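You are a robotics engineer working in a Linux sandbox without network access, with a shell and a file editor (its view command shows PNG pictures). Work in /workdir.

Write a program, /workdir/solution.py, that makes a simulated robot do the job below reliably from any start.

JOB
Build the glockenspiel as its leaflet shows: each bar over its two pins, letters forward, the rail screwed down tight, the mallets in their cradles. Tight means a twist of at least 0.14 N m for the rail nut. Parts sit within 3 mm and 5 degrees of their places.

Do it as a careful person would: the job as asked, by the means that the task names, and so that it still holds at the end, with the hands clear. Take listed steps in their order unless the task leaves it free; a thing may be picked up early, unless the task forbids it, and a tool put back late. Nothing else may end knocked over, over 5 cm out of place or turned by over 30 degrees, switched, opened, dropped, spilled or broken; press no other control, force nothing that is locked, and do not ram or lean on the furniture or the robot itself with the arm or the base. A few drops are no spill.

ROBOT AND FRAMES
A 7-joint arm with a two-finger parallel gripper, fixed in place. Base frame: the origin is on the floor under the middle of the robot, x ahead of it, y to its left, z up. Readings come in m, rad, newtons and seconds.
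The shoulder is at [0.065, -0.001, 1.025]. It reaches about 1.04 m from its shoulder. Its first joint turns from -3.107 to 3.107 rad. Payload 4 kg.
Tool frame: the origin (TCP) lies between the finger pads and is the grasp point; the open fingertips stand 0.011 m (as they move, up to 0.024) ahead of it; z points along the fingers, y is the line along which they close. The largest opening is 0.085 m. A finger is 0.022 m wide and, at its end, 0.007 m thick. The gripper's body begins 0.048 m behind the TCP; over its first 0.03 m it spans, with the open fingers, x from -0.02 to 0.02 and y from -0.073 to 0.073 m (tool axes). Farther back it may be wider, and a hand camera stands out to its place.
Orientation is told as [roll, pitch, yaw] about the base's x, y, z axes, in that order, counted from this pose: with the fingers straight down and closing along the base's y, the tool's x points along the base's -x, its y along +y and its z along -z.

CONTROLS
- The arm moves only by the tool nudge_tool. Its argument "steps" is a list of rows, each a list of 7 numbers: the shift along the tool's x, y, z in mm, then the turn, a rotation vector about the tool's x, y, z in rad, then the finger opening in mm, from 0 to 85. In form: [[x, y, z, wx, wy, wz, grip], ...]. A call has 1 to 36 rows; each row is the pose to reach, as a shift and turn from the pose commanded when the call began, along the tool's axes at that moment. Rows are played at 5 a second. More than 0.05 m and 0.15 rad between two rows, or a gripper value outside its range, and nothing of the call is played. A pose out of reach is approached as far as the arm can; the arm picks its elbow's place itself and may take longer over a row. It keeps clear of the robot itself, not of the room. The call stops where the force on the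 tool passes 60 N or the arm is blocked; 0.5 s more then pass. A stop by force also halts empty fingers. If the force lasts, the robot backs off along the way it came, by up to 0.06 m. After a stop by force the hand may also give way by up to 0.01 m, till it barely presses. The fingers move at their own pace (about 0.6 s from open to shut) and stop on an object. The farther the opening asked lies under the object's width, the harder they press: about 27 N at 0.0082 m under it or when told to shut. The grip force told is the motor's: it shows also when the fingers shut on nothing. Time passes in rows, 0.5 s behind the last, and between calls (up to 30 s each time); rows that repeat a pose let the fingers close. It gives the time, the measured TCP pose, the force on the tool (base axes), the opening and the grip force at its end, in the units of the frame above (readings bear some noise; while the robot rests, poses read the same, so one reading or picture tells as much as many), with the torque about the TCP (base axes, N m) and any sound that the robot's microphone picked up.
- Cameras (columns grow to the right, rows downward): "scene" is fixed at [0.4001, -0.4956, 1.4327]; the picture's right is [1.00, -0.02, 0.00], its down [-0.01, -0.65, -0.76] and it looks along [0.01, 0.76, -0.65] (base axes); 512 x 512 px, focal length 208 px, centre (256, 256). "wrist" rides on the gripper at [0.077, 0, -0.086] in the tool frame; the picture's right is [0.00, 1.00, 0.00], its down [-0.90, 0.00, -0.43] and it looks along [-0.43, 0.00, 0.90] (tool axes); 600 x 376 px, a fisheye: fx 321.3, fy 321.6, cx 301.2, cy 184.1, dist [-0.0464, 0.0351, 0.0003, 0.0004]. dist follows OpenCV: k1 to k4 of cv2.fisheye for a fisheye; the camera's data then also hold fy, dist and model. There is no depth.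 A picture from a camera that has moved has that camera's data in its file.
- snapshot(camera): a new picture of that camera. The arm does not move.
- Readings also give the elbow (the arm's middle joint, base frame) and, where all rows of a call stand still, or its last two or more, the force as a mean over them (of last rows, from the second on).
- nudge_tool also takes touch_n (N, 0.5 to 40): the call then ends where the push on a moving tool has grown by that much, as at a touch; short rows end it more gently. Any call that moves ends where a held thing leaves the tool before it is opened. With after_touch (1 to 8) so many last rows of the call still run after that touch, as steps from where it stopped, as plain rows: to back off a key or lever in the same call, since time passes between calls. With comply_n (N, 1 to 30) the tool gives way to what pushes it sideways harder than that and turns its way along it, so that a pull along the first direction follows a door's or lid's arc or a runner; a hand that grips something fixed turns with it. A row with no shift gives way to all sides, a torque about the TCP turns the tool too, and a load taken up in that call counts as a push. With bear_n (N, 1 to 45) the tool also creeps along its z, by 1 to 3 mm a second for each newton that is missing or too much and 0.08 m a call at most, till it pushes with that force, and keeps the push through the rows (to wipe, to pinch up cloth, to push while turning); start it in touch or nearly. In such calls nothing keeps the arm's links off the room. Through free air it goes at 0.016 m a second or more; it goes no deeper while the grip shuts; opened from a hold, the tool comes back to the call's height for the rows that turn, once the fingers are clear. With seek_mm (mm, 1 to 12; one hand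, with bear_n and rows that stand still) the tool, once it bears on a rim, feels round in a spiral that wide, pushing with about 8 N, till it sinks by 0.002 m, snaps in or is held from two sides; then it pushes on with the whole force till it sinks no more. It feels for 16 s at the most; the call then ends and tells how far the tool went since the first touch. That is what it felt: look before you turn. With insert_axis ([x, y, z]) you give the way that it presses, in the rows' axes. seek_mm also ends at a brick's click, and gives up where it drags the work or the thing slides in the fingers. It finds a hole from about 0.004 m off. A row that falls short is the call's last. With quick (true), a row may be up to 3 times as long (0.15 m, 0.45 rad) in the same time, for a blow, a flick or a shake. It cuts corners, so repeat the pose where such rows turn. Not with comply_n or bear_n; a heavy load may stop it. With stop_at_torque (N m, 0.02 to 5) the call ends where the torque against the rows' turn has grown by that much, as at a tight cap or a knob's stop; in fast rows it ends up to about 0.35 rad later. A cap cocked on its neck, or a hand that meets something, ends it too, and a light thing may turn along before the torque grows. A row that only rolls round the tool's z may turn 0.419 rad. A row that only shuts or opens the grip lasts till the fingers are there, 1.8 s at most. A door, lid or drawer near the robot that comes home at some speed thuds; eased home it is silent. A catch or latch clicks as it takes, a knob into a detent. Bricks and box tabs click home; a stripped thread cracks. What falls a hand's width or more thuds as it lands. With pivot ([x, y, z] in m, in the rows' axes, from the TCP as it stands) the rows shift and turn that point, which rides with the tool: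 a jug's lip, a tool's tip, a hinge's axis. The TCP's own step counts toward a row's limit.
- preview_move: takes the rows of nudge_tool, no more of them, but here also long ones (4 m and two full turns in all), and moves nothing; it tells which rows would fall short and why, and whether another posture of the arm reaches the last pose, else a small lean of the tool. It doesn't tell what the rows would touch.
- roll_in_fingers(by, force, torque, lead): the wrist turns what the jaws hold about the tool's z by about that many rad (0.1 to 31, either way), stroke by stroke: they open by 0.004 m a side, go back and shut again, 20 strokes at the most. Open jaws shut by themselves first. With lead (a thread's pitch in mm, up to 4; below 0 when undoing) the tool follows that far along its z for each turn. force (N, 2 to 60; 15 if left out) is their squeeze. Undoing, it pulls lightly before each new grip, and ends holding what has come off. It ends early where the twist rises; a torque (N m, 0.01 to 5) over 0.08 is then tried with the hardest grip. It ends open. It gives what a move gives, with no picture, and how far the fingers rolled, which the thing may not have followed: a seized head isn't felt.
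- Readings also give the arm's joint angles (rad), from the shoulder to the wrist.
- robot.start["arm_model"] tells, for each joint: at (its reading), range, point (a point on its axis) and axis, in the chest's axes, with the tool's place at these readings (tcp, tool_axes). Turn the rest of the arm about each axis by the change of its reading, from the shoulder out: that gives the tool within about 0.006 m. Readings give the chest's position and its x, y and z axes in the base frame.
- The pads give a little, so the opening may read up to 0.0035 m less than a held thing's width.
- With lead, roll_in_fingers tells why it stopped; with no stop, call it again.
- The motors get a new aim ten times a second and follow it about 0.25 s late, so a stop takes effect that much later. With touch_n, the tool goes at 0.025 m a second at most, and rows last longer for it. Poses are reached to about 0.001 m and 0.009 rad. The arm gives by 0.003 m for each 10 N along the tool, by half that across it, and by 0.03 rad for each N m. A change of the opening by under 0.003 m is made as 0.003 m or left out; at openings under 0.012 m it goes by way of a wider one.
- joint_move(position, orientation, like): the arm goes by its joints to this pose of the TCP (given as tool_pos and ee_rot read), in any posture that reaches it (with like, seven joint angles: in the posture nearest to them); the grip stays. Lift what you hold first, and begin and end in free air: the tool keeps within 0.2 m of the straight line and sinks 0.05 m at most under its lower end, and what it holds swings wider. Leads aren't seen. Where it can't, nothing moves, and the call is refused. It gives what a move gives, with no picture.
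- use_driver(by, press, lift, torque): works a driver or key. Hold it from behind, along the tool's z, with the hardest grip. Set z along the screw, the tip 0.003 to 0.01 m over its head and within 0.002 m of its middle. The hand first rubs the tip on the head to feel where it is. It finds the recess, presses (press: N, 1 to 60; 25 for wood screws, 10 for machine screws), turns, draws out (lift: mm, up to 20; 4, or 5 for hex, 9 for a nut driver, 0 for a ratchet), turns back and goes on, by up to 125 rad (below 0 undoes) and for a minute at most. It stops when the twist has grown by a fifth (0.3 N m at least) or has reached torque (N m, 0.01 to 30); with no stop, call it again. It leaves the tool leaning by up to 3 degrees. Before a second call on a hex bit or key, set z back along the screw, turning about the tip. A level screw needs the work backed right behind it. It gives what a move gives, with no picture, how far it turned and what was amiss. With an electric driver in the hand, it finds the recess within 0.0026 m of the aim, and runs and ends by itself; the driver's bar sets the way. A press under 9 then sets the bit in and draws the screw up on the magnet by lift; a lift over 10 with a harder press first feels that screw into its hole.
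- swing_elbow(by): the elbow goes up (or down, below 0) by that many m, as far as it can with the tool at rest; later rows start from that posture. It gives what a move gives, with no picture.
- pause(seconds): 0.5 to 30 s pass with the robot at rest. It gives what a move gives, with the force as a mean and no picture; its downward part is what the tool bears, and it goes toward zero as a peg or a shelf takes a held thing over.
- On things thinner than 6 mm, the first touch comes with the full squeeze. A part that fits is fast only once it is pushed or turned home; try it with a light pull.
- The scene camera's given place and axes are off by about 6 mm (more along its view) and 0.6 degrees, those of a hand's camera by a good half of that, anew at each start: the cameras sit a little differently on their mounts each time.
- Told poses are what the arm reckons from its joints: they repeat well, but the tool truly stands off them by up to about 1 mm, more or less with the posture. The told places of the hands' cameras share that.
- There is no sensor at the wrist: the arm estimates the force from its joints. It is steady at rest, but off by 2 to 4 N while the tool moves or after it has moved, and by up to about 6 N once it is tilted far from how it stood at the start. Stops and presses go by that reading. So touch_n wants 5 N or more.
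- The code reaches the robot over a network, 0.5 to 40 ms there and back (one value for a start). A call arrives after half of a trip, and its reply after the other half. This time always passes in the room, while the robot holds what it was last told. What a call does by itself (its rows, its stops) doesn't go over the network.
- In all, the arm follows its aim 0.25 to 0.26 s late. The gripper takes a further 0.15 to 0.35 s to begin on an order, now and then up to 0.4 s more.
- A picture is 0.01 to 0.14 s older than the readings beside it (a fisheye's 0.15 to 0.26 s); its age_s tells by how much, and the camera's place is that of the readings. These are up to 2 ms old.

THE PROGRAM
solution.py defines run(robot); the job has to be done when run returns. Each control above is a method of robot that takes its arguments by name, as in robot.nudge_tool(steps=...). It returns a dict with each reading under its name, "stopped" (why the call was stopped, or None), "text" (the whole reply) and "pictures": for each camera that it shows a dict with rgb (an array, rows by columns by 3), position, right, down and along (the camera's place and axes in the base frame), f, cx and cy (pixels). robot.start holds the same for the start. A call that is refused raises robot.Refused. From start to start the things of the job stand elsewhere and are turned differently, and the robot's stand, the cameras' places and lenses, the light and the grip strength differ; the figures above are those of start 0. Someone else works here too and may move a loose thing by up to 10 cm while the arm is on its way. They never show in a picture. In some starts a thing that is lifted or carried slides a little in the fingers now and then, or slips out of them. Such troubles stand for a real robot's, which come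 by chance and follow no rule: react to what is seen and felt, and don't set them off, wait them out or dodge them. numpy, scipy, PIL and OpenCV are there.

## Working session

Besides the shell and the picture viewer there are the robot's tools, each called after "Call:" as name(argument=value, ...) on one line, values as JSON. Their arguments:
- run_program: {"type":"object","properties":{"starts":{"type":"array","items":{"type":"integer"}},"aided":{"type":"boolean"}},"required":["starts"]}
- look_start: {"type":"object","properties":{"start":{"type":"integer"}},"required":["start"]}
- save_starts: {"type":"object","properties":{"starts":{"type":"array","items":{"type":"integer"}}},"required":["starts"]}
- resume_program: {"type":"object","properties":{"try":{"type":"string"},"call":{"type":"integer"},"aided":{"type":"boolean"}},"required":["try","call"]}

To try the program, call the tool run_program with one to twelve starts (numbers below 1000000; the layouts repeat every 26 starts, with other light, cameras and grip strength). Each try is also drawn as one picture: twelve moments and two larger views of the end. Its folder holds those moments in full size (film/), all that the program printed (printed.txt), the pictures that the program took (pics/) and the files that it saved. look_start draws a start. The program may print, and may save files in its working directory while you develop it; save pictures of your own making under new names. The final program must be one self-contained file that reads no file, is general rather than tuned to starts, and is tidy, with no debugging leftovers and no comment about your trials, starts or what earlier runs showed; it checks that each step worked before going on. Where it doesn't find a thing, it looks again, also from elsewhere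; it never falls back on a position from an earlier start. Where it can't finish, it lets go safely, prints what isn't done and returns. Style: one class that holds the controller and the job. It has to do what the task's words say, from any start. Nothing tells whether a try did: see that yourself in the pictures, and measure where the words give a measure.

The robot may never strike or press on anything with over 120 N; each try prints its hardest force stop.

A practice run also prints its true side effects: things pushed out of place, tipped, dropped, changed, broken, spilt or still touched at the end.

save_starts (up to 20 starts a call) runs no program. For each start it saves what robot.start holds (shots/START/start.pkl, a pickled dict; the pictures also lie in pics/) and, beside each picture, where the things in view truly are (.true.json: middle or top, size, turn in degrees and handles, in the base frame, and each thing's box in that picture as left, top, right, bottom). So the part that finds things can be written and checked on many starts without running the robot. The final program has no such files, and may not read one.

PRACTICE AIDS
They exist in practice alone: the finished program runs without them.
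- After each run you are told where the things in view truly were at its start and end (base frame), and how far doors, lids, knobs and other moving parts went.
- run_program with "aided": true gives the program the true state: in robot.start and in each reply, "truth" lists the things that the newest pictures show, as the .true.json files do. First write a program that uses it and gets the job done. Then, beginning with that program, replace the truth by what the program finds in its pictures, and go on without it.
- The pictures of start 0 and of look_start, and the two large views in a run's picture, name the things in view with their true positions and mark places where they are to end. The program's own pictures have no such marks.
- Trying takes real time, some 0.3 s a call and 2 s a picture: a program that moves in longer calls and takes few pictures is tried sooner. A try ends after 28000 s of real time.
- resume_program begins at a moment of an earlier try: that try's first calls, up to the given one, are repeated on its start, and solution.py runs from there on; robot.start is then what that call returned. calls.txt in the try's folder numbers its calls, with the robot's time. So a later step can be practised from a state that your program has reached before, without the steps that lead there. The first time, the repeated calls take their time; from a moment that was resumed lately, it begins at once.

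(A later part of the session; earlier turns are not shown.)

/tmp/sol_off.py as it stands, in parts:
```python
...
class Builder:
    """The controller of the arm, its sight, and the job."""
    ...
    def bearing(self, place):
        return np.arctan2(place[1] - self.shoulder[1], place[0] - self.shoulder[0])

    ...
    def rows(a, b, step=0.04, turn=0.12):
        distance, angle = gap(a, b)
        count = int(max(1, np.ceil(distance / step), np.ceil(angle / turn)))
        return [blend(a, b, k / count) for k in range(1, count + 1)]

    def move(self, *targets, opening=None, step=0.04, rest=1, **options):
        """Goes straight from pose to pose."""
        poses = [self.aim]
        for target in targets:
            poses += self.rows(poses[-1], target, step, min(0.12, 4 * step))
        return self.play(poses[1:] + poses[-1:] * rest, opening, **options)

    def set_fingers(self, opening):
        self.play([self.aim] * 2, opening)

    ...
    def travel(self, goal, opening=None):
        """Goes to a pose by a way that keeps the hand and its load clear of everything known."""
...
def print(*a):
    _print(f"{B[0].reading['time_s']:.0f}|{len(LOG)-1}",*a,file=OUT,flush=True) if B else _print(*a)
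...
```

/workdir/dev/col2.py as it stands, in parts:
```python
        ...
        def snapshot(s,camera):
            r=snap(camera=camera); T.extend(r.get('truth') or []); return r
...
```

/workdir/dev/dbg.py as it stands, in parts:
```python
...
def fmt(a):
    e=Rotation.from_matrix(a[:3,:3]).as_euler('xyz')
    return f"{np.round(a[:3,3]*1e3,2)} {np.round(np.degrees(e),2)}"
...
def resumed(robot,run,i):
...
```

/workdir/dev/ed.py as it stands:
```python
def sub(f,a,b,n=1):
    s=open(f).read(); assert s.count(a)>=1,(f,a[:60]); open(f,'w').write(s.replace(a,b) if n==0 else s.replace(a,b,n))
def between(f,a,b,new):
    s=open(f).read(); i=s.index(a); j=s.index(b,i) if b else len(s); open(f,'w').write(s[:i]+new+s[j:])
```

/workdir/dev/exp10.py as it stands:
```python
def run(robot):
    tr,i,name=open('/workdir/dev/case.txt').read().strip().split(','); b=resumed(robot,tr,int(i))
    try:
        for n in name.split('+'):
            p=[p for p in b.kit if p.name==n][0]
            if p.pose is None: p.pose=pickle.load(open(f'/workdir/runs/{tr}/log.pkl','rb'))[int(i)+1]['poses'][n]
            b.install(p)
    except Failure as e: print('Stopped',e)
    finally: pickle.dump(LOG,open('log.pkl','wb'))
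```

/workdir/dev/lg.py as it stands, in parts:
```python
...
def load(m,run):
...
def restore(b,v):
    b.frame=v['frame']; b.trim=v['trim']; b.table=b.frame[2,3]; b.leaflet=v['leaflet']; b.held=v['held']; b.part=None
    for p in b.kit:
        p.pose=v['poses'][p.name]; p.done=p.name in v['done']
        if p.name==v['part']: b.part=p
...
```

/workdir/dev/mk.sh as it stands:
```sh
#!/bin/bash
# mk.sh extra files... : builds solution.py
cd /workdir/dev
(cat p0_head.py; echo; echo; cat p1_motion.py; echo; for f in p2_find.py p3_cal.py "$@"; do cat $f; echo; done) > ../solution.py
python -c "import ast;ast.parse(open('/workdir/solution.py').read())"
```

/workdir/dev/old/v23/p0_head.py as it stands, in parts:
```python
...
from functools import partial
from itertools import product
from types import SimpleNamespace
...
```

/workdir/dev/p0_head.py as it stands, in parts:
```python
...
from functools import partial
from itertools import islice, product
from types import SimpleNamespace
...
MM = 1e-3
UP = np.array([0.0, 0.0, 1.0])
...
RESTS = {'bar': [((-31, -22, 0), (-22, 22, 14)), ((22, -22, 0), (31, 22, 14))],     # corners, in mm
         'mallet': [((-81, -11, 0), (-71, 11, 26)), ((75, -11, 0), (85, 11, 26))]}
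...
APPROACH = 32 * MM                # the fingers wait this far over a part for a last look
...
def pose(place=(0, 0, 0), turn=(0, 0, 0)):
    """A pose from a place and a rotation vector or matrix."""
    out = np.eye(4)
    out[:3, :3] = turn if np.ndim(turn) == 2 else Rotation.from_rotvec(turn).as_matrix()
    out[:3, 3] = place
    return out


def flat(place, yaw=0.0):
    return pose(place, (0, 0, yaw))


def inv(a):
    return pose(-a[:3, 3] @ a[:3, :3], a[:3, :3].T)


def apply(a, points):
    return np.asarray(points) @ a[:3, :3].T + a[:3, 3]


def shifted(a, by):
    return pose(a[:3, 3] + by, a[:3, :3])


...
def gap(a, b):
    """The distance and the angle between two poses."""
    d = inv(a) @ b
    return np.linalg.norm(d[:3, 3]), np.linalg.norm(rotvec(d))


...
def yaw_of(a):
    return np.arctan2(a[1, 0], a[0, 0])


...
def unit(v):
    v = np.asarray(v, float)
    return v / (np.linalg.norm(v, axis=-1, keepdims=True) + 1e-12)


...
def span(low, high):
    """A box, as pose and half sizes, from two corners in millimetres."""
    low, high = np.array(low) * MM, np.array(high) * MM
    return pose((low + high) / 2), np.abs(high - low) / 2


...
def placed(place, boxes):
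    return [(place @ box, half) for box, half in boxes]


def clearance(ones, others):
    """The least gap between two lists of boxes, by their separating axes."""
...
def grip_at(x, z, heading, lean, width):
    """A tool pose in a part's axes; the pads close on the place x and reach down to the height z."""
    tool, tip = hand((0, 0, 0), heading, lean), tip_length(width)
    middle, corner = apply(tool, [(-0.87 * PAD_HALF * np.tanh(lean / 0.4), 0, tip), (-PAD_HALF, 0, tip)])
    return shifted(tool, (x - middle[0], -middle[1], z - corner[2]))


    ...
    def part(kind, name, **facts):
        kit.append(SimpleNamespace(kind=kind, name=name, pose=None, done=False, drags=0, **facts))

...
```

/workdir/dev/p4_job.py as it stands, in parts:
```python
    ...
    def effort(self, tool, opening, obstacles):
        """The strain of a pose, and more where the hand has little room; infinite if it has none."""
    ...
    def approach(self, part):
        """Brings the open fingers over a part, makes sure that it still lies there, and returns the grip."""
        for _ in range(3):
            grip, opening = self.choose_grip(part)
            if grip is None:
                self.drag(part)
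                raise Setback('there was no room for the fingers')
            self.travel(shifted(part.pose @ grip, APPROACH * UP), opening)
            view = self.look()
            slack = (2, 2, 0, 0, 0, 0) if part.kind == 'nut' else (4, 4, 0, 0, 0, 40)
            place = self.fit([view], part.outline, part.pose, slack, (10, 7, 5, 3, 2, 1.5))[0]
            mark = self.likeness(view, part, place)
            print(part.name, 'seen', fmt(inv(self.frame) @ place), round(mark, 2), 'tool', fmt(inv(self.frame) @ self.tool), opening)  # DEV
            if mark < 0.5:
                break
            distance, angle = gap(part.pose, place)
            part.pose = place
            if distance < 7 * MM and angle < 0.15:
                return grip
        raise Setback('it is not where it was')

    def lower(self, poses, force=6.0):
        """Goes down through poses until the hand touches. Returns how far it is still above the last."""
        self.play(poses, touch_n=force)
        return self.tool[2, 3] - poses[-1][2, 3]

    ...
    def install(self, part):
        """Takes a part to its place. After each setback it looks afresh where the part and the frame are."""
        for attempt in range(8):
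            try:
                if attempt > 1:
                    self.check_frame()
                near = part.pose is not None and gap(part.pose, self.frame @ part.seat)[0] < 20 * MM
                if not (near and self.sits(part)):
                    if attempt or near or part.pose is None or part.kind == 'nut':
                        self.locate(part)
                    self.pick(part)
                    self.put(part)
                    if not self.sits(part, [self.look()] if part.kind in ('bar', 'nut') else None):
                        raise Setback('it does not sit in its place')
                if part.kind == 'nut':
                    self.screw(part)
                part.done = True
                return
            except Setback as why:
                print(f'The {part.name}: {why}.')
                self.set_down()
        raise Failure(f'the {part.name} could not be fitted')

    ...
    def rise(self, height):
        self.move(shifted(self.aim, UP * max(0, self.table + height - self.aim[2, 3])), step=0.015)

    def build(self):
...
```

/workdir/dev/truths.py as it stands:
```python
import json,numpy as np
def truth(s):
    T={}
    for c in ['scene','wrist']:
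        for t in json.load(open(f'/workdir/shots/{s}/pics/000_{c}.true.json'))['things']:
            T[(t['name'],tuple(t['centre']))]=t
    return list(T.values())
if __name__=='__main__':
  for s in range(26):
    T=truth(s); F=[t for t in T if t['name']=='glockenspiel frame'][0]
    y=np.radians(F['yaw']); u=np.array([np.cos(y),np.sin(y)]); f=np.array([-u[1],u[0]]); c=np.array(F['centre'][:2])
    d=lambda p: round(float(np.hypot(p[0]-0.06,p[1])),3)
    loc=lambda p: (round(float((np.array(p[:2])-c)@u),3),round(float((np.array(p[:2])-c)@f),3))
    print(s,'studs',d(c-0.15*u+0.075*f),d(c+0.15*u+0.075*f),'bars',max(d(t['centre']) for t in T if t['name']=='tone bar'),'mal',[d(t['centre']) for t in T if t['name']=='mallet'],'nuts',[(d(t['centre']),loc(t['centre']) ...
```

Call:
resume_program(try="026_start0", call=76, aided=true)

```text
start 0: the program ran to its end; ended at 216 s after 48 calls; force stops 0; side effects: none; picture: runs/027_start0/film.png
truly, at the start (base frame, m): glockenspiel frame middle [0.569, 0.305, 0.756], turned -45.0 degrees; tone bar middle [0.301, 0.427, 0.742], turned -46.0 degrees; tone bar middle [0.763, -0.037, 0.742], turned -41.0 degrees; tone bar middle [0.645, 0.065, 0.742], turned -41.0 degrees; tone bar middle [0.229, 0.502, 0.742], turned -46.0 degrees; tone bar middle [0.684, 0.031, 0.742], turned -41.0 degrees; tone bar middle [0.337, 0.389, 0.742], turned -46.0 degrees; tone bar middle [0.724, -0.003, 0.742], turned -41.0 degrees; tone bar middle [0.265, 0.465, 0.742], turned -46.0 degrees; keeper rail middle [0.43, 0.184, 0.729], turned -48.0 degrees; mallet middle [0.416, 0.568, 0.744], turned -46.0 degrees; mallet middle [0.825, 0.148, 0.744], turned -41.0 degrees; rail nut middle [0.323, 0.537, 0.736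], turned -44.0 degrees; c six piano key middle [0.086, 0.676, 0.794], turned to -0.0 degrees (shut 0.0, open 3.0); b five piano key middle [0.064, 0.684, 0.794], turned to -0.0 degrees (shut 0.0, open 3.0); a five piano key middle [0.047, 0.702, 0.794], turned to -0.0 degrees (shut 0.0, open 3.0)
truly, at the end (base frame, m): glockenspiel frame middle [0.569, 0.305, 0.756], turned -45.0 degrees; tone bar middle [0.511, 0.401, 0.759], turned -45.0 degrees; tone bar middle [0.535, 0.38, 0.759], turned -45.0 degrees; tone bar middle [0.559, 0.359, 0.759], turned -46.0 degrees; tone bar middle [0.229, 0.502, 0.742], turned -46.0 degrees; tone bar middle [0.685, 0.031, 0.742], turned -41.0 degrees; tone bar middle [0.337, 0.389, 0.742], turned -46.0 degrees; tone bar middle [0.724, -0.003, 0.742], turned -41.0 degrees; tone bar middle [0.265, 0.465, 0.742], turned -46.0 degrees; keeper rail middle [0.43, 0.184, 0.729], turned -48.0 degrees; mallet middle [0.416, 0.568, 0.744], turned -46.0 degrees; mallet middle [0.825, 0.149, 0.744], turned -41.0 degrees; rail nut middle [0.323, 0.537, 0.736], turned -44.0 degrees; glockenspiel leaflet middle [0.751, 0.436, 0.858], turned -45.0 degrees; parts rest middle [0.327, 0.487, 0.738], turned -46.0 degrees; parts rest middle [0.743, 0.06, 0.738], turned -41.0 degrees
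truly, parts that move: c six piano key turns from 0 (shut) to 3 (open) degrees: -0 at the start, -0 to -0 on the way, -0 at the end; b five piano key turns from 0 (shut) to 3 (open) degrees: -0 at the start, -0 to -0 on the way, -0 at the end; a five piano key turns from 0 (shut) to 3 (open) degrees: -0 at the start, -0 to -0 on the way, -0 at the end; a sharp five piano key turns from 0 (shut) to 3 (open) degrees: -0 at the start, -0 to -0 on the way, -0 at the end
```

```bash
cd /workdir/dev; cut -c1-200 ../runs/027_start0/dev.txt; echo "026_start3,22,red bar" > case.txt; python - <<'E'
import sys; sys.path.insert(0,'/workdir/dev')
from truths import truth
for s in (0,25):
    print([(t['name'],t['centre'],t['yaw']) for t in truth(s) if t['name'] in('rail nut','glockenspiel leaflet')])
E
```

```text
124|-1    drag [-2. 20.  0.] [ 251.74 -111.56   44.2 ] [180.     0.    84.25]
133|-1    dragged t 132.7 tool [251.66 -92.14  43.54] [179.71   0.06  84.11] F [0.5, -2.6, 7.4] T [-0.17, 0.16, -0.03] w 0.0 16.5  []
133|-1 The yellow bar: there was no room for the fingers.
145|2 yellow bar examined [ 251.96 -107.63   17.5 ] [ 0.   0.  94.7] [0.15 0.81 0.81]
145|2    drag [-2. 20.  0.] [ 251.96 -107.63   44.2 ] [180.     0.    84.47]
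155|2    dragged t 155.3 tool [249.78 -86.35  43.54] [179.89  -0.11  84.63] F [0.6, 2.0, 4.8] T [-0.27, 0.04, -0.1] w 0.0 17.1  []
155|2 The yellow bar: there was no room for the fingers.
171|6 yellow bar examined [ 249.3  -103.37   17.5 ] [ 0.   -0.   94.76] [0.11 0.88 0.88]
171|6    drag [-15.  13.   0.] [ 249.3  -103.37   44.2 ] [-180.      0.     84.88]
182|6    dragged t 181.5 tool [235.07 -90.05  43.44] [179.71   0.11  85.05] F [0.8, -0.9, 7.2] T [-0.2, -0.01, -0.06] w 0.0 17.0  []
182|6 The yellow bar: there was no room for the fingers.
197|10 yellow bar examined [235.43 -90.16  17.5 ] [ 0.    0.   94.86] [0.81]
200|11 yellow bar seen [235.49 -90.59  17.5 ] [ 0.    0.   94.69] 0.8 tool [230.61 -31.89  72.04] [-179.89   -8.48   94.86] 0.038000000000000006
204|11    gripped 0.0247 26.7 [-0.01 -0.13 -0.27] [-0.11  0.    0.27] 0.2
209|12    hold [ 1.57 -0.06  0.98] [ 0.09 -2.06 -0.42] 1.0 1
209|12    frame [-0.01 -0.03  0.01] [-0.08 -0.01 -0.57] 0.75
211|13    hold [-0.32 -0.02  0.07] [0.06 0.62 0.02] 1.0 1
211|13    frame [0.26 0.57 0.24] [-0.08 -0.02  0.49] 0.72
213|13    sink 0.8 [ 0.61 -0.2   6.79] [-0.18  0.2  -0.08] 
216|14    frame [ 0.04 -0.16  0.27] [-0.07 -0.02  0.08] 0.75
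216|14    sits yellow bar 1 [ 0.03 -0.4   0.55] [-0.08 -0.35 -0.37] 0.97
[('rail nut', [0.323, 0.537, 0.736], -44.0)]
[('rail nut', [0.312, 0.615, 0.736], 21.0), ('rail nut', [0.89, 0.294, 0.731], 89.0)]
```

Call:
resume_program(try="026_start3", call=50, aided=true)

```text
start 3: the program ran to its end; ended at 192 s after 62 calls; force stops 0; side effects: none; picture: runs/028_start3/film.png
truly, at the start (base frame, m): glockenspiel frame middle [0.598, 0.407, 0.756], turned -50.0 degrees; tone bar middle [0.354, 0.538, 0.742], turned -44.0 degrees; tone bar middle [0.788, 0.056, 0.742], turned -42.0 degrees; tone bar middle [0.672, 0.161, 0.742], turned -42.0 degrees; tone bar middle [0.28, 0.611, 0.742], turned -44.0 degrees; tone bar middle [0.711, 0.126, 0.742], turned -42.0 degrees; tone bar middle [0.391, 0.501, 0.742], turned -44.0 degrees; tone bar middle [0.75, 0.091, 0.742], turned -42.0 degrees; tone bar middle [0.317, 0.574, 0.742], turned -44.0 degrees; keeper rail middle [0.479, 0.284, 0.729], turned -45.0 degrees; mallet middle [0.464, 0.682, 0.744], turned -44.0 degrees; mallet middle [0.854, 0.24, 0.744], turned -42.0 degrees; rail nut middle [0.366, 0.667, 0.736], turned 82.0 degrees; rail nut middle [0.517, 0.195, 0.731], turned -135.0 degrees; parts rest middle [0.77, 0.153, 0.738], turned -42.0 degrees; patch lead middle [0.863, -0.072, 0.728]
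truly, at the end (base frame, m): glockenspiel frame middle [0.598, 0.407, 0.756], turned -50.0 degrees; tone bar middle [0.444, 0.506, 0.73], turned -49.0 degrees; tone bar middle [0.672, 0.161, 0.742], turned -42.0 degrees; tone bar middle [0.28, 0.611, 0.742], turned -44.0 degrees; tone bar middle [0.711, 0.126, 0.742], turned -42.0 degrees; tone bar middle [0.383, 0.512, 0.742], turned -43.0 degrees; tone bar middle [0.317, 0.574, 0.742], turned -44.0 degrees; keeper rail middle [0.479, 0.284, 0.729], turned -45.0 degrees; mallet middle [0.464, 0.682, 0.744], turned -44.0 degrees; mallet middle [0.854, 0.24, 0.744], turned -42.0 degrees; rail nut middle [0.366, 0.667, 0.736], turned 82.0 degrees; rail nut middle [0.517, 0.195, 0.731], turned -135.0 degrees; parts rest middle [0.377, 0.599, 0.738], turned -44.0 degrees; glockenspiel leaflet middle [0.792, 0.565, 0.858], turned -46.0 degrees; c six piano key middle [0.122, 0.782, 0.794], turned to -0.0 degrees (shut 0.0, open 3.0)
truly, parts that move: c six piano key turns from 0 (shut) to 3 (open) degrees: -0 at the start, -0 to -0 on the way, -0 at the end
```

```bash
cd /workdir/dev; cut -c1-200 ../runs/028_start3/dev.txt
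```

```text
84|-1 The red bar: there was no room for the fingers.
97|2 red bar examined [-173.58  -55.98    5.92] [10.26  0.4  91.74] [0.79]
97|2 The red bar: there was no room for the fingers.
112|6 red bar examined [-173.58  -55.73    5.33] [ 9.74  1.5  91.29] [0.75]
112|6 The red bar: there was no room for the fingers.
128|10 red bar examined [-173.58  -55.73    6.44] [10.01  0.29 91.67] [0.76]
128|10 The red bar: there was no room for the fingers.
143|14 red bar examined [-174.37  -56.03    5.26] [ 9.89  0.46 91.71] [0.78]
143|14 The red bar: there was no room for the fingers.
159|18 red bar examined [-173.85  -56.03    5.45] [ 9.37  0.38 91.76] [0.79]
159|18 The red bar: there was no room for the fingers.
174|22 red bar examined [-174.39  -55.86    5.53] [ 9.63  0.41 91.71] [0.79]
174|22 The red bar: there was no room for the fingers.
190|26 red bar examined [-173.73  -55.78    4.85] [ 9.75  1.45 91.41] [0.78]
190|26 The red bar: there was no room for the fingers.
192|26 Stopped the red bar could not be fitted
```

```bash
cd /workdir/dev; cat > exp11.py <<'E'
def run(robot):
    b=resumed(robot,'026_start3',22); p=b.kit[8]; rail=p.pose
    def truth(name):
        b.reading=robot.pause(seconds=0.5); T=robot.snapshot(camera='wrist')['truth']
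        return np.array([t['centre'] for t in T if t['name']==name][0])
    k=0
    for turn,lean,force,op in ((0,0,7,0),(np.pi/2,0,7,0),(0,0.4,7,0),(np.pi/2,0.4,7,0),(0,0,15,0),(np.pi/2,0,15,0),(0,0,7,0.008),(np.pi/2,0,7,0.008),(0,0,3,0),(np.pi/2,0,3,0),(0.8,0,7,0)):
        b.opening=op
        top=flat(p.pose[:3,3]+p.half[2]*UP); tool=top@grip_at(0,0,yaw_of(rail)+turn,lean,op)
        b.travel(shifted(tool,APPROACH*UP),op); c0=truth('keeper rail'); out=[]
        b.lower(b.rows(b.aim,shifted(tool,-5*MM*UP),0.003))
        for s in (1,-1):
            b.move(shifted(b.aim,s*0.02*rail[:3,0]),step=0.004,bear_n=force); f=b.reading['ft_force']
            c=truth('keeper rail'); out.append((round((c-c0)@rail[:3,0]*1e3),np.round(f).tolist())); c0=c
        b.move(shifted(b.aim,APPROACH*UP),step=0.01); p.pose=flat((*c[:2],p.pose[2,3]),yaw_of(rail))
        print(round(turn,1),lean,force,op,out)
E
./mk.sh p4_job.py dbg.py exp11.py
```

```text
(no output)
```

Call:
resume_program(try="026_start3", call=50, aided=true)

```text
start 3: the program crashed; ended at 101 s after 11 calls; force stops 0; side effects: none; picture: runs/029_start3/film.png
truly, at the start (base frame, m): glockenspiel frame middle [0.598, 0.407, 0.756], turned -50.0 degrees; tone bar middle [0.354, 0.538, 0.742], turned -44.0 degrees; tone bar middle [0.788, 0.056, 0.742], turned -42.0 degrees; tone bar middle [0.672, 0.161, 0.742], turned -42.0 degrees; tone bar middle [0.28, 0.611, 0.742], turned -44.0 degrees; tone bar middle [0.711, 0.126, 0.742], turned -42.0 degrees; tone bar middle [0.391, 0.501, 0.742], turned -44.0 degrees; tone bar middle [0.75, 0.091, 0.742], turned -42.0 degrees; tone bar middle [0.317, 0.574, 0.742], turned -44.0 degrees; keeper rail middle [0.479, 0.284, 0.729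], turned -45.0 degrees; mallet middle [0.464, 0.682, 0.744], turned -44.0 degrees; mallet middle [0.854, 0.24, 0.744], turned -42.0 degrees; rail nut middle [0.366, 0.667, 0.736], turned 82.0 degrees; rail nut middle [0.517, 0.195, 0.731], turned -135.0 degrees; parts rest middle [0.77, 0.153, 0.738], turned -42.0 degrees; patch lead middle [0.863, -0.072, 0.728]
truly, at the end (base frame, m): glockenspiel frame middle [0.598, 0.407, 0.756], turned -50.0 degrees; tone bar middle [0.444, 0.506, 0.73], turned -49.0 degrees; tone bar middle [0.788, 0.056, 0.742], turned -42.0 degrees; tone bar middle [0.672, 0.161, 0.742], turned -42.0 degrees; tone bar middle [0.28, 0.611, 0.742], turned -44.0 degrees; tone bar middle [0.711, 0.126, 0.742], turned -42.0 degrees; tone bar middle [0.383, 0.512, 0.742], turned -43.0 degrees; tone bar middle [0.317, 0.574, 0.742], turned -44.0 degrees; keeper rail middle [0.481, 0.283, 0.729], turned -45.0 degrees; mallet middle [0.464, 0.682, 0.744], turned -44.0 degrees; mallet middle [0.854, 0.24, 0.744], turned -42.0 degrees; rail nut middle [0.366, 0.667, 0.736], turned 82.0 degrees; parts rest middle [0.77, 0.153, 0.738], turned -42.0 degrees; parts rest middle [0.377, 0.599, 0.738], turned -44.0 degrees; glockenspiel leaflet middle [0.792, 0.565, 0.858], turned -46.0 degrees
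truly, parts that move: c six piano key turns from 0 (shut) to 3 (open) degrees: -0 at the start, -0 to -0 on the way, -0 at the end
Traceback (most recent call last):
  File "solution.py", line 1436, in run
    b.travel(shifted(tool,APPROACH*UP),op); c0=truth('keeper rail'); out=[]
    ~~~~~~~~^^^^^^^^^^^^^^^^^^^^^^^^^^^^^^
  File "solution.py", line 514, in travel
    raise Setback('no clear way for the hand')
<run_path>.Setback: no clear way for the hand
```

```bash
cd /workdir/dev; cut -c1-200 ../runs/029_start3/dev.txt
```

```text
101|-1 0 0 7 0 [(18, [1.0, -0.0, 6.0]), (-19, [-0.0, 1.0, 7.0])]
```

```bash
cd /workdir/dev; python - <<'E'
from ed import *
f='p4_job.py'
between(f,"    def drag(","    def approach(",'''    def way_out(self, part, tool, obstacles):
        """The shifts, step by step, of the shortest slide that takes a part to where it can be gripped."""
        level = flat(part.pose[:3, 3] + MM * UP, yaw_of(part.pose))
        least = min(clearance([(level, part.half)], obstacles), 0) - MM
        front = min(apply(inv(self.frame), level[:3, 3])[1], -0.15) - 5 * MM
        steps = np.array([(0, 1), (0, -1), (1, 0), (-1, 0), (1, 1), (1, -1), (-1, 1), (-1, -1)])
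        ways, seen = [np.zeros((1, 2), int)], {(0, 0)}
        for way in ways:
            for step in np.roll(steps, -part.drags, 0):
                if len(way) > 11 or tuple(way[-1] + step) in seen:
                    continue
                seen.add(tuple(way[-1] + step))
                longer = np.vstack([way, way[-1] + step])
                shifts = 15 * MM * longer[1:] @ level[:3, :2].T
                there = shifted(level, shifts[-1])
                if (clearance([(there, part.half)], obstacles) > least and apply(inv(self.frame), there[:3, 3])[1] > front
                        and self.effort(shifted(tool, shifts[-1] + 2 * MM * UP), 0.0, obstacles) < np.inf):
                    if any(self.effort(there @ grip, part.width + 13 * MM, obstacles) < 2 for cost, grip in part.grips
                           if cost < 1.2):
                        return shifts
                    ways.append(longer)
        return []

    def drag(self, part):
        """Draws a part that cannot be gripped to a freer spot, with the shut fingers on its top."""
        obstacles, top = self.obstacles(part), flat(part.pose[:3, 3] + part.half[2] * UP)
        tool = min((top @ grip_at(0, 0, self.bearing(top[:3, 3]) + turn, lean, 0.0)
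                    for turn, lean in product(np.linspace(-1.2, 1.2, 25), np.linspace(0, 1, 6))),
                   key=lambda tool: self.effort(shifted(tool, 2 * MM * UP), 0.0, obstacles))
        shifts = self.way_out(part, tool, obstacles)
        part.drags += 1
        if len(shifts):
            print('   drag', np.round(shifts @ self.frame[:3, :2] * 1e3).tolist(), fmt(inv(self.frame) @ tool))  # DEV
            self.travel(shifted(tool, APPROACH * UP), 0.0)
            self.lower(self.rows(self.aim, shifted(tool, -5 * MM * UP), 0.003))
            for by in np.diff(shifts, axis=0, prepend=0):
                if self.move(shifted(self.aim, by), step=0.004, rest=0, bear_n=9):
                    break
            part.pose = shifted(part.pose, (self.tool - tool)[:3, 3] * (1, 1, 0))

''')
E
./mk.sh p4_job.py dbg.py exp10.py
```

```text
(no output)
```

Call:
resume_program(try="026_start3", call=50)

```text
start 3: the program ran to its end; ended at 355 s after 137 calls; force stops 0; side effects: none; picture: runs/030_start3/film.png
truly, at the start (base frame, m): glockenspiel frame middle [0.598, 0.407, 0.756], turned -50.0 degrees; tone bar middle [0.354, 0.538, 0.742], turned -44.0 degrees; tone bar middle [0.788, 0.056, 0.742], turned -42.0 degrees; tone bar middle [0.672, 0.161, 0.742], turned -42.0 degrees; tone bar middle [0.28, 0.611, 0.742], turned -44.0 degrees; tone bar middle [0.711, 0.126, 0.742], turned -42.0 degrees; tone bar middle [0.391, 0.501, 0.742], turned -44.0 degrees; tone bar middle [0.75, 0.091, 0.742], turned -42.0 degrees; tone bar middle [0.317, 0.574, 0.742], turned -44.0 degrees; keeper rail middle [0.479, 0.284, 0.729], turned -45.0 degrees; mallet middle [0.464, 0.682, 0.744], turned -44.0 degrees; mallet middle [0.854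, 0.24, 0.744], turned -42.0 degrees; rail nut middle [0.366, 0.667, 0.736], turned 82.0 degrees; rail nut middle [0.517, 0.195, 0.731], turned -135.0 degrees; parts rest middle [0.77, 0.153, 0.738], turned -42.0 degrees; patch lead middle [0.863, -0.072, 0.728]
truly, at the end (base frame, m): glockenspiel frame middle [0.598, 0.407, 0.756], turned -50.0 degrees; tone bar middle [0.45, 0.515, 0.73], turned -47.0 degrees; tone bar middle [0.788, 0.056, 0.742], turned -42.0 degrees; tone bar middle [0.672, 0.161, 0.742], turned -42.0 degrees; tone bar middle [0.28, 0.611, 0.742], turned -44.0 degrees; tone bar middle [0.711, 0.126, 0.742], turned -42.0 degrees; tone bar middle [0.383, 0.513, 0.742], turned -43.0 degrees; tone bar middle [0.75, 0.091, 0.742], turned -42.0 degrees; tone bar middle [0.317, 0.575, 0.742], turned -44.0 degrees; keeper rail middle [0.479, 0.284, 0.729], turned -45.0 degrees; mallet middle [0.464, 0.684, 0.744], turned -44.0 degrees; mallet middle [0.854, 0.24, 0.744], turned -42.0 degrees; rail nut middle [0.366, 0.669, 0.736], turned 82.0 degrees; rail nut middle [0.517, 0.195, 0.731], turned -135.0 degrees; parts rest middle [0.378, 0.6, 0.738], turned -44.0 degrees; glockenspiel leaflet middle [0.792, 0.565, 0.858], turned -46.0 degrees
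truly, parts that move: c six piano key turns from 0 (shut) to 3 (open) degrees: -0 at the start, -0 to -0 on the way, -0 at the end; a sharp five piano key turns from 0 (shut) to 3 (open) degrees: -0 at the start, -0 to -0 on the way, -0 at the end; g sharp five piano key turns from 0 (shut) to 3 (open) degrees: -0 at the start, -0 to -0 on the way, -0 at the end
```

```bash
cd /workdir/dev; cut -c1-260 ../runs/030_start3/dev.txt
```

```text
84|-1    drag [[-0.0, 15.0], [-16.0, 30.0], [-31.0, 29.0]] [-173.41  -55.99   33.56] [180.     0.   114.56]
96|-1 The red bar: there was no room for the fingers.
107|2 red bar examined [-176.62  -47.59    5.63] [11.18  0.19 93.44] [0.   0.82 0.81]
120|5 red bar examined [-176.48  -47.67    5.89] [10.84  0.11 93.4 ] [0.85]
120|5    drag [[-1.0, 15.0], [-17.0, 29.0]] [-176.48  -47.67   32.59] [-180.      0.     91.74]
129|5 The red bar: there was no room for the fingers.
145|9 red bar examined [-176.31  -47.      5.72] [11.14  0.1  93.88] [0.06 0.87 0.87]
158|12 red bar examined [-176.31  -46.96    5.61] [10.69  0.18 93.93] [0.84]
158|12    drag [[-1.0, 15.0], [-17.0, 29.0]] [-176.31  -46.96   32.31] [180.    0.   91.7]
167|12 The red bar: there was no room for the fingers.
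183|16 red bar examined [-176.54  -46.53    5.51] [11.31  0.24 93.9 ] [0.06 0.87 0.87]
196|19 red bar examined [-176.53  -46.57    5.54] [11.03  0.19 93.95] [0.83]
196|19    drag [[-1.0, 15.0], [-17.0, 29.0]] [-176.53  -46.57   32.24] [-180.     0.    91.7]
205|19 The red bar: there was no room for the fingers.
220|23 red bar examined [-176.88  -45.93    5.86] [11.39  0.09 93.83] [0.19 0.9  0.9 ]
232|26 red bar examined [-176.61  -45.73    4.58] [10.45  0.28 93.88] [0.86]
232|26    drag [[-1.0, 15.0], [-17.0, 29.0]] [-176.61  -45.73   31.28] [180.     0.    91.66]
242|26 The red bar: there was no room for the fingers.
257|30 red bar examined [-177.08  -45.44    5.73] [10.88  0.11 93.86] [0.14 0.87 0.89]
270|33 red bar examined [-177.21  -45.49    5.43] [10.69  0.18 93.88] [0.85]
270|33    drag [[-1.0, 15.0], [-17.0, 29.0]] [-177.21  -45.49   32.13] [180.     0.    91.69]
279|33 The red bar: there was no room for the fingers.
294|37 red bar examined [-177.06  -45.33    5.93] [11.31  0.12 93.74] [0.06 0.89 0.89]
307|40 red bar examined [-177.25  -45.24    5.68] [10.88  0.22 93.74] [0.85]
307|40    drag [[-1.0, 15.0], [-17.0, 29.0]] [-177.25  -45.24   32.38] [-180.      0.     91.73]
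316|40 The red bar: there was no room for the fingers.
331|44 red bar examined [-177.67  -44.78    5.88] [11.08  0.19 93.63] [0.13 0.9  0.9 ]
344|47 red bar examined [-177.68  -44.68    5.53] [10.83  0.2  93.65] [0.84]
344|47    drag [[-1.0, 15.0], [-17.0, 29.0]] [-177.68  -44.68   32.23] [-180.     0.    91.7]
353|47 The red bar: there was no room for the fingers.
355|47 Stopped the red bar could not be fitted
```

```bash
cd /workdir/dev; python - <<'E'
from ed import *
f='p4_job.py'
between(f,"    def way_out(","    def approach(",'''    def slides(self, part):
        """Ways to slide a part to where it can be gripped: each a cost, the pose of the shut fingers
        behind the part or on its top, which of the two it is, and the shift."""
        def pushing(tool, by):
            return max(self.effort(shifted(tool, share * by + 2 * MM * UP), 0.0, obstacles) for share in (0, 0.3, 0.7, 1))

        obstacles, level = self.obstacles(part), flat(part.pose[:3, 3], yaw_of(part.pose))
        least = min(clearance([(shifted(level, MM * UP), part.half)], obstacles), 0) - MM
        front = min(apply(inv(self.frame), level[:3, 3])[1], -0.15) - 5 * MM
        for angle in np.arange(8) * np.pi / 4:
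            way = level @ flat((0, 0, 0), angle)
            for distance in np.arange(15, 125, 10) * MM:
                there = shifted(level, distance * way[:3, 0])
                if (clearance([(shifted(there, MM * UP), part.half)], obstacles) < least
                        or apply(inv(self.frame), there[:3, 3])[1] < front):
                    break
                if any(self.effort(there @ grip, part.width + 11 * MM, obstacles) < 2.5 for _, grip in part.grips):
                    by, spots = (distance + 6 * MM) * way[:3, 0], [(0, 0, part.half[2])]
                    if part.kind == 'nut' or abs(np.sin(2 * angle)) < 0.5:
                        back = part.half[round(abs(np.sin(angle)))] + 15 * MM
                        spots += [(-back, side, MM - part.half[2]) for side in (0, -5 * MM, 5 * MM)]
                    for on_top, group in ((True, spots[:1]), (False, spots[1:])):
                        tools = [way @ pose(spot) @ grip_at(0, 0, turn, lean, 0.0)
                                 for spot, turn, lean in product(group, np.arange(16) * np.pi / 8, (0, 0.3, 0.6, 0.9))
                                 if on_top or abs(np.sin(2 * turn)) < 0.5]
                        for cost, tool in sorted(((pushing(tool, by), tool) for tool in tools), key=lambda way: way[0])[:1]:
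                            yield cost + 10 * distance + on_top, tool, on_top, by
                    break

    def slide(self, part):
        """Pushes or draws a part that cannot be gripped to a freer spot, by another way each time."""
        ways = sorted((way for way in self.slides(part) if way[0] < np.inf), key=lambda way: way[0])
        print('   slides', [(round(w[0], 1), w[2], np.round(w[3] @ self.frame[:3, :2] * 1e3).tolist()) for w in ways])  # DEV
        if ways:
            _, tool, on_top, by = ways[part.slid % len(ways)]
            part.slid += 1
            self.travel(shifted(tool, APPROACH * UP), 0.0)
            self.lower(self.rows(self.aim, shifted(tool, -5 * MM * UP * on_top), 0.003))
            if on_top:
                self.move(shifted(self.aim, by), step=0.004, bear_n=9)
            else:
                self.move(shifted(self.aim, 2 * MM * UP * bool(self.reading['stopped'])))
                self.move(shifted(self.aim, by), step=0.004, touch_n=14)
                self.move(shifted(self.aim, -3 * MM * unit(by)))
            part.pose = shifted(part.pose, (self.tool - tool)[:3, 3] * (1, 1, 0))

''')
sub(f,"self.drag(part)","self.slide(part)")
sub('p0_head.py',"drags=0","slid=0"); sub('p0_head.py',"import islice, product","import product")
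E
./mk.sh p4_job.py dbg.py exp10.py
cat > t_x.py <<'E'
from t_set import *
import time
for run,i,k in (('026_start3',22,0),('026_start0',30,2)):
    b,L=load(m,run); v0=[v for v in L if v['tags'][0]=='approach'][0]; restore(b,L[i])
    for p in b.kit:
        P=v0['poses'][p.name]
        if P is not None and p.kind in RESTS: b.fixtures+=placed(flat((*P[:2,3],b.table),yaw_of(P)),[span(*c) for c in RESTS[p.kind]])
    t=time.time(); print([(round(w[0], 1), w[2], np.round(w[3] @ b.frame[:3, :2] * 1e3).tolist()) for w in b.slides(b.kit[k])],time.time()-t)
    print([fmt(inv(b.frame)@b.kit[j].pose) for j in (k,5,8)])
E
python t_x.py
```

```text
[(np.float64(2.4), True, [-3.0, 111.0]), (np.float64(1.9), False, [-3.0, 111.0]), (np.float64(inf), True, [-23.0, 21.0]), (np.float64(inf), True, [-31.0, -1.0]), (np.float64(inf), False, [-31.0, -1.0]), (np.float64(inf), True, [-21.0, -23.0]), (np.float64(1.9), True, [2.0, -51.0]), (np.float64(0.8), False, [2.0, -51.0]), (np.float64(inf), True, [23.0, -21.0]), (np.float64(inf), True, [31.0, 1.0]), (np.float64(inf), False, [31.0, 1.0])] 4.3109471797943115
['[-173.4  -56.     6.9] [21.9 -0.  91.8]', '[-204.6  -99.2   18.4] [-0.5 -0.  96. ]', '[  19.1 -169.8    4.6] [  -0.3   -0.  -174.7]']
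[(np.float64(1.4), True, [-2.0, 21.0]), (np.float64(0.2), False, [-2.0, 21.0]), (np.float64(1.4), True, [-16.0, 14.0]), (np.float64(1.5), True, [-31.0, -3.0]), (np.float64(inf), False, [-31.0, -3.0]), (np.float64(1.4), True, [-14.0, -16.0]), (np.float64(1.4), True, [2.0, -21.0]), (np.float64(0.2), False, [2.0, -21.0])] 1.5369703769683838
['[ 251.7 -111.6   17.5] [-0.   0.  94.9]', '[-222.1 -106.1   20.4] [-0.9  0.  89.2]', '[ -10.9 -183.3    4.9] [ -1.2  -0.1 177.1]']
```

Call:
resume_program(try="026_start3", call=50)

```text
start 3: the program ran to its end; ended at 187 s after 52 calls; force stops 0; side effects: none; picture: runs/031_start3/film.png
truly, at the start (base frame, m): glockenspiel frame middle [0.598, 0.407, 0.756], turned -50.0 degrees; tone bar middle [0.354, 0.538, 0.742], turned -44.0 degrees; tone bar middle [0.788, 0.056, 0.742], turned -42.0 degrees; tone bar middle [0.672, 0.161, 0.742], turned -42.0 degrees; tone bar middle [0.28, 0.611, 0.742], turned -44.0 degrees; tone bar middle [0.711, 0.126, 0.742], turned -42.0 degrees; tone bar middle [0.391, 0.501, 0.742], turned -44.0 degrees; tone bar middle [0.75, 0.091, 0.742], turned -42.0 degrees; tone bar middle [0.317, 0.574, 0.742], turned -44.0 degrees; keeper rail middle [0.479, 0.284, 0.729], turned -45.0 degrees; mallet middle [0.464, 0.682, 0.744], turned -44.0 degrees; mallet middle [0.854, 0.24, 0.744], turned -42.0 degrees; rail nut middle [0.366, 0.667, 0.736], turned 82.0 degrees; rail nut middle [0.517, 0.195, 0.731], turned -135.0 degrees; parts rest middle [0.77, 0.153, 0.738], turned -42.0 degrees; patch lead middle [0.863, -0.072, 0.728]
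truly, at the end (base frame, m): glockenspiel frame middle [0.598, 0.407, 0.756], turned -50.0 degrees; tone bar middle [0.549, 0.508, 0.759], turned -50.0 degrees; tone bar middle [0.788, 0.056, 0.742], turned -42.0 degrees; tone bar middle [0.672, 0.161, 0.742], turned -42.0 degrees; tone bar middle [0.279, 0.611, 0.742], turned -45.0 degrees; tone bar middle [0.711, 0.126, 0.742], turned -42.0 degrees; tone bar middle [0.382, 0.512, 0.742], turned -44.0 degrees; tone bar middle [0.75, 0.091, 0.742], turned -42.0 degrees; tone bar middle [0.316, 0.575, 0.742], turned -45.0 degrees; keeper rail middle [0.479, 0.284, 0.729], turned -45.0 degrees; mallet middle [0.463, 0.682, 0.744], turned -45.0 degrees; mallet middle [0.854, 0.24, 0.744], turned -42.0 degrees; rail nut middle [0.365, 0.668, 0.736], turned 81.0 degrees; rail nut middle [0.517, 0.195, 0.731], turned -135.0 degrees; parts rest middle [0.376, 0.599, 0.738], turned -45.0 degrees; glockenspiel leaflet middle [0.792, 0.565, 0.858], turned -46.0 degrees
truly, parts that move: c six piano key turns from 0 (shut) to 3 (open) degrees: -0 at the start, -0 to -0 on the way, -0 at the end; b five piano key turns from 0 (shut) to 3 (open) degrees: -0 at the start, -0 to -0 on the way, -0 at the end
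```

```bash
cd /workdir/dev; cut -c1-200 ../runs/031_start3/dev.txt | head -30
```

```text
84|-1    slides [(np.float64(0.8), False, [2.0, -51.0]), (np.float64(1.9), False, [-3.0, 111.0]), (np.float64(1.9), True, [2.0, -51.0]), (np.float64(2.4), True, [-3.0, 111.0])]
98|-1 The red bar: there was no room for the fingers.
110|2 red bar examined [-172.35  -97.31    5.91] [10.96  0.62 91.78] [0.8]
110|2    slides [(np.float64(0.3), False, [1.0, -31.0]), (np.float64(1.9), True, [1.0, -31.0])]
123|2 SHORT 0.0065 0.021 [ 1.19  0.99  0.19  1.29  0.15  0.97 -2.02] None 0.594
123|2 The red bar: there was no room for the fingers.
125|2 SHORT 0.0087 0.018 [ 1.19  0.89  0.19  1.25  0.14  1.12 -1.98] None 0.601
139|6 red bar examined [-172.57  -97.18    5.97] [11.06  0.62 91.79] [0.08 0.78 0.78]
139|6    slides [(np.float64(0.3), False, [1.0, -31.0]), (np.float64(1.9), True, [1.0, -31.0])]
153|6 The red bar: there was no room for the fingers.
168|10 red bar examined [-172.13 -124.6     5.88] [11.12  0.66 91.35] [0.8]
171|11 red bar seen [-171.88 -124.86    5.84] [11.12  0.65 91.41] 1.0 tool [-166.41 -174.07   60.02] [-168.88    0.57   91.25] 0.033
175|11    gripped 0.0252 25.1 [-0.15 -0.35 -0.02] [ 0.    0.12 -0.39] -0.2
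180|12    hold [ 0.25 -0.51 -0.36] [-0.02  0.1  -0.22] 0.88 1
180|12    frame [ 0.28 -0.31 -0.29] [0.07 0.04 0.02] 0.96
181|13    hold [ 0.02 -0.02  0.18] [ 0.06 -0.17  0.01] 0.88 1
181|13    frame [0.1 0.3 0.1] [ 0.1  -0.    0.02] 0.94
184|13    sink -0.5 [0.06 0.53 5.27] [ 0.16  0.04 -0.07] 
187|14    frame [ 0.08 -0.22 -0.29] [ 0.08  0.   -0.02] 0.96
187|14    sits red bar 1 [0.12 0.7  1.03] [-0.16 -0.55  0.01] 0.99
```

```bash
cd /workdir/dev; python - <<'E'
from ed import *
f='p4_job.py'
sub(f,"""            _, tool, on_top, by = ways[part.slid % len(ways)]
            part.slid += 1
""","""            _, tool, on_top, by = ways[sum(gap(part.pose, other)[0] < 8 * MM for other in part.stuck) % len(ways)]
            part.stuck.append(part.pose)
""")
sub(f,"by another way each time.","by another way if one has failed.")
sub('p0_head.py',"slid=0","stuck=[]")
sub(f,"""        self.move(shifted(self.aim, UP * max(0, self.table + height - self.aim[2, 3])), step=0.015)
""","""        self.move(shifted(self.aim, UP * max(0, self.table + height - self.aim[2, 3])), step=0.015, rest=2)
        self.aim = self.tool
""")
sub(f,"for attempt in range(8):","for attempt in range(10):")
sub(f,"[(round(w[0], 1), w[2]","[(round(float(w[0]), 1), w[2]")
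E
./mk.sh p4_job.py dbg.py
cat > drop.py <<'E'
_play=Builder.play; DROPS={}; RNG=np.random.default_rng(int(time.time()))
def _dropping(self,poses,opening=None,**k):
    p=self.part
    if p is not None and len(poses)>8 and [f.function for f in inspect.stack(0)[1:4]]==['move','travel','aim_at_seat']:
        n=DROPS.setdefault(p.name,int(RNG.random()<0.25) if p.kind=='bar' else 1)
        if n:
            DROPS[p.name]-=1; j=int(RNG.integers(1,len(poses)-3)); _play(self,poses[:j]); _play(self,poses[j:j+5]+poses[j:j+5][-1:],p.width+0.02); self.set_fingers(0.0)
            return 'TEST DROP'
    return _play(self,poses,opening,**k)
Builder.play=_dropping
E
```

```text
(no output)
```

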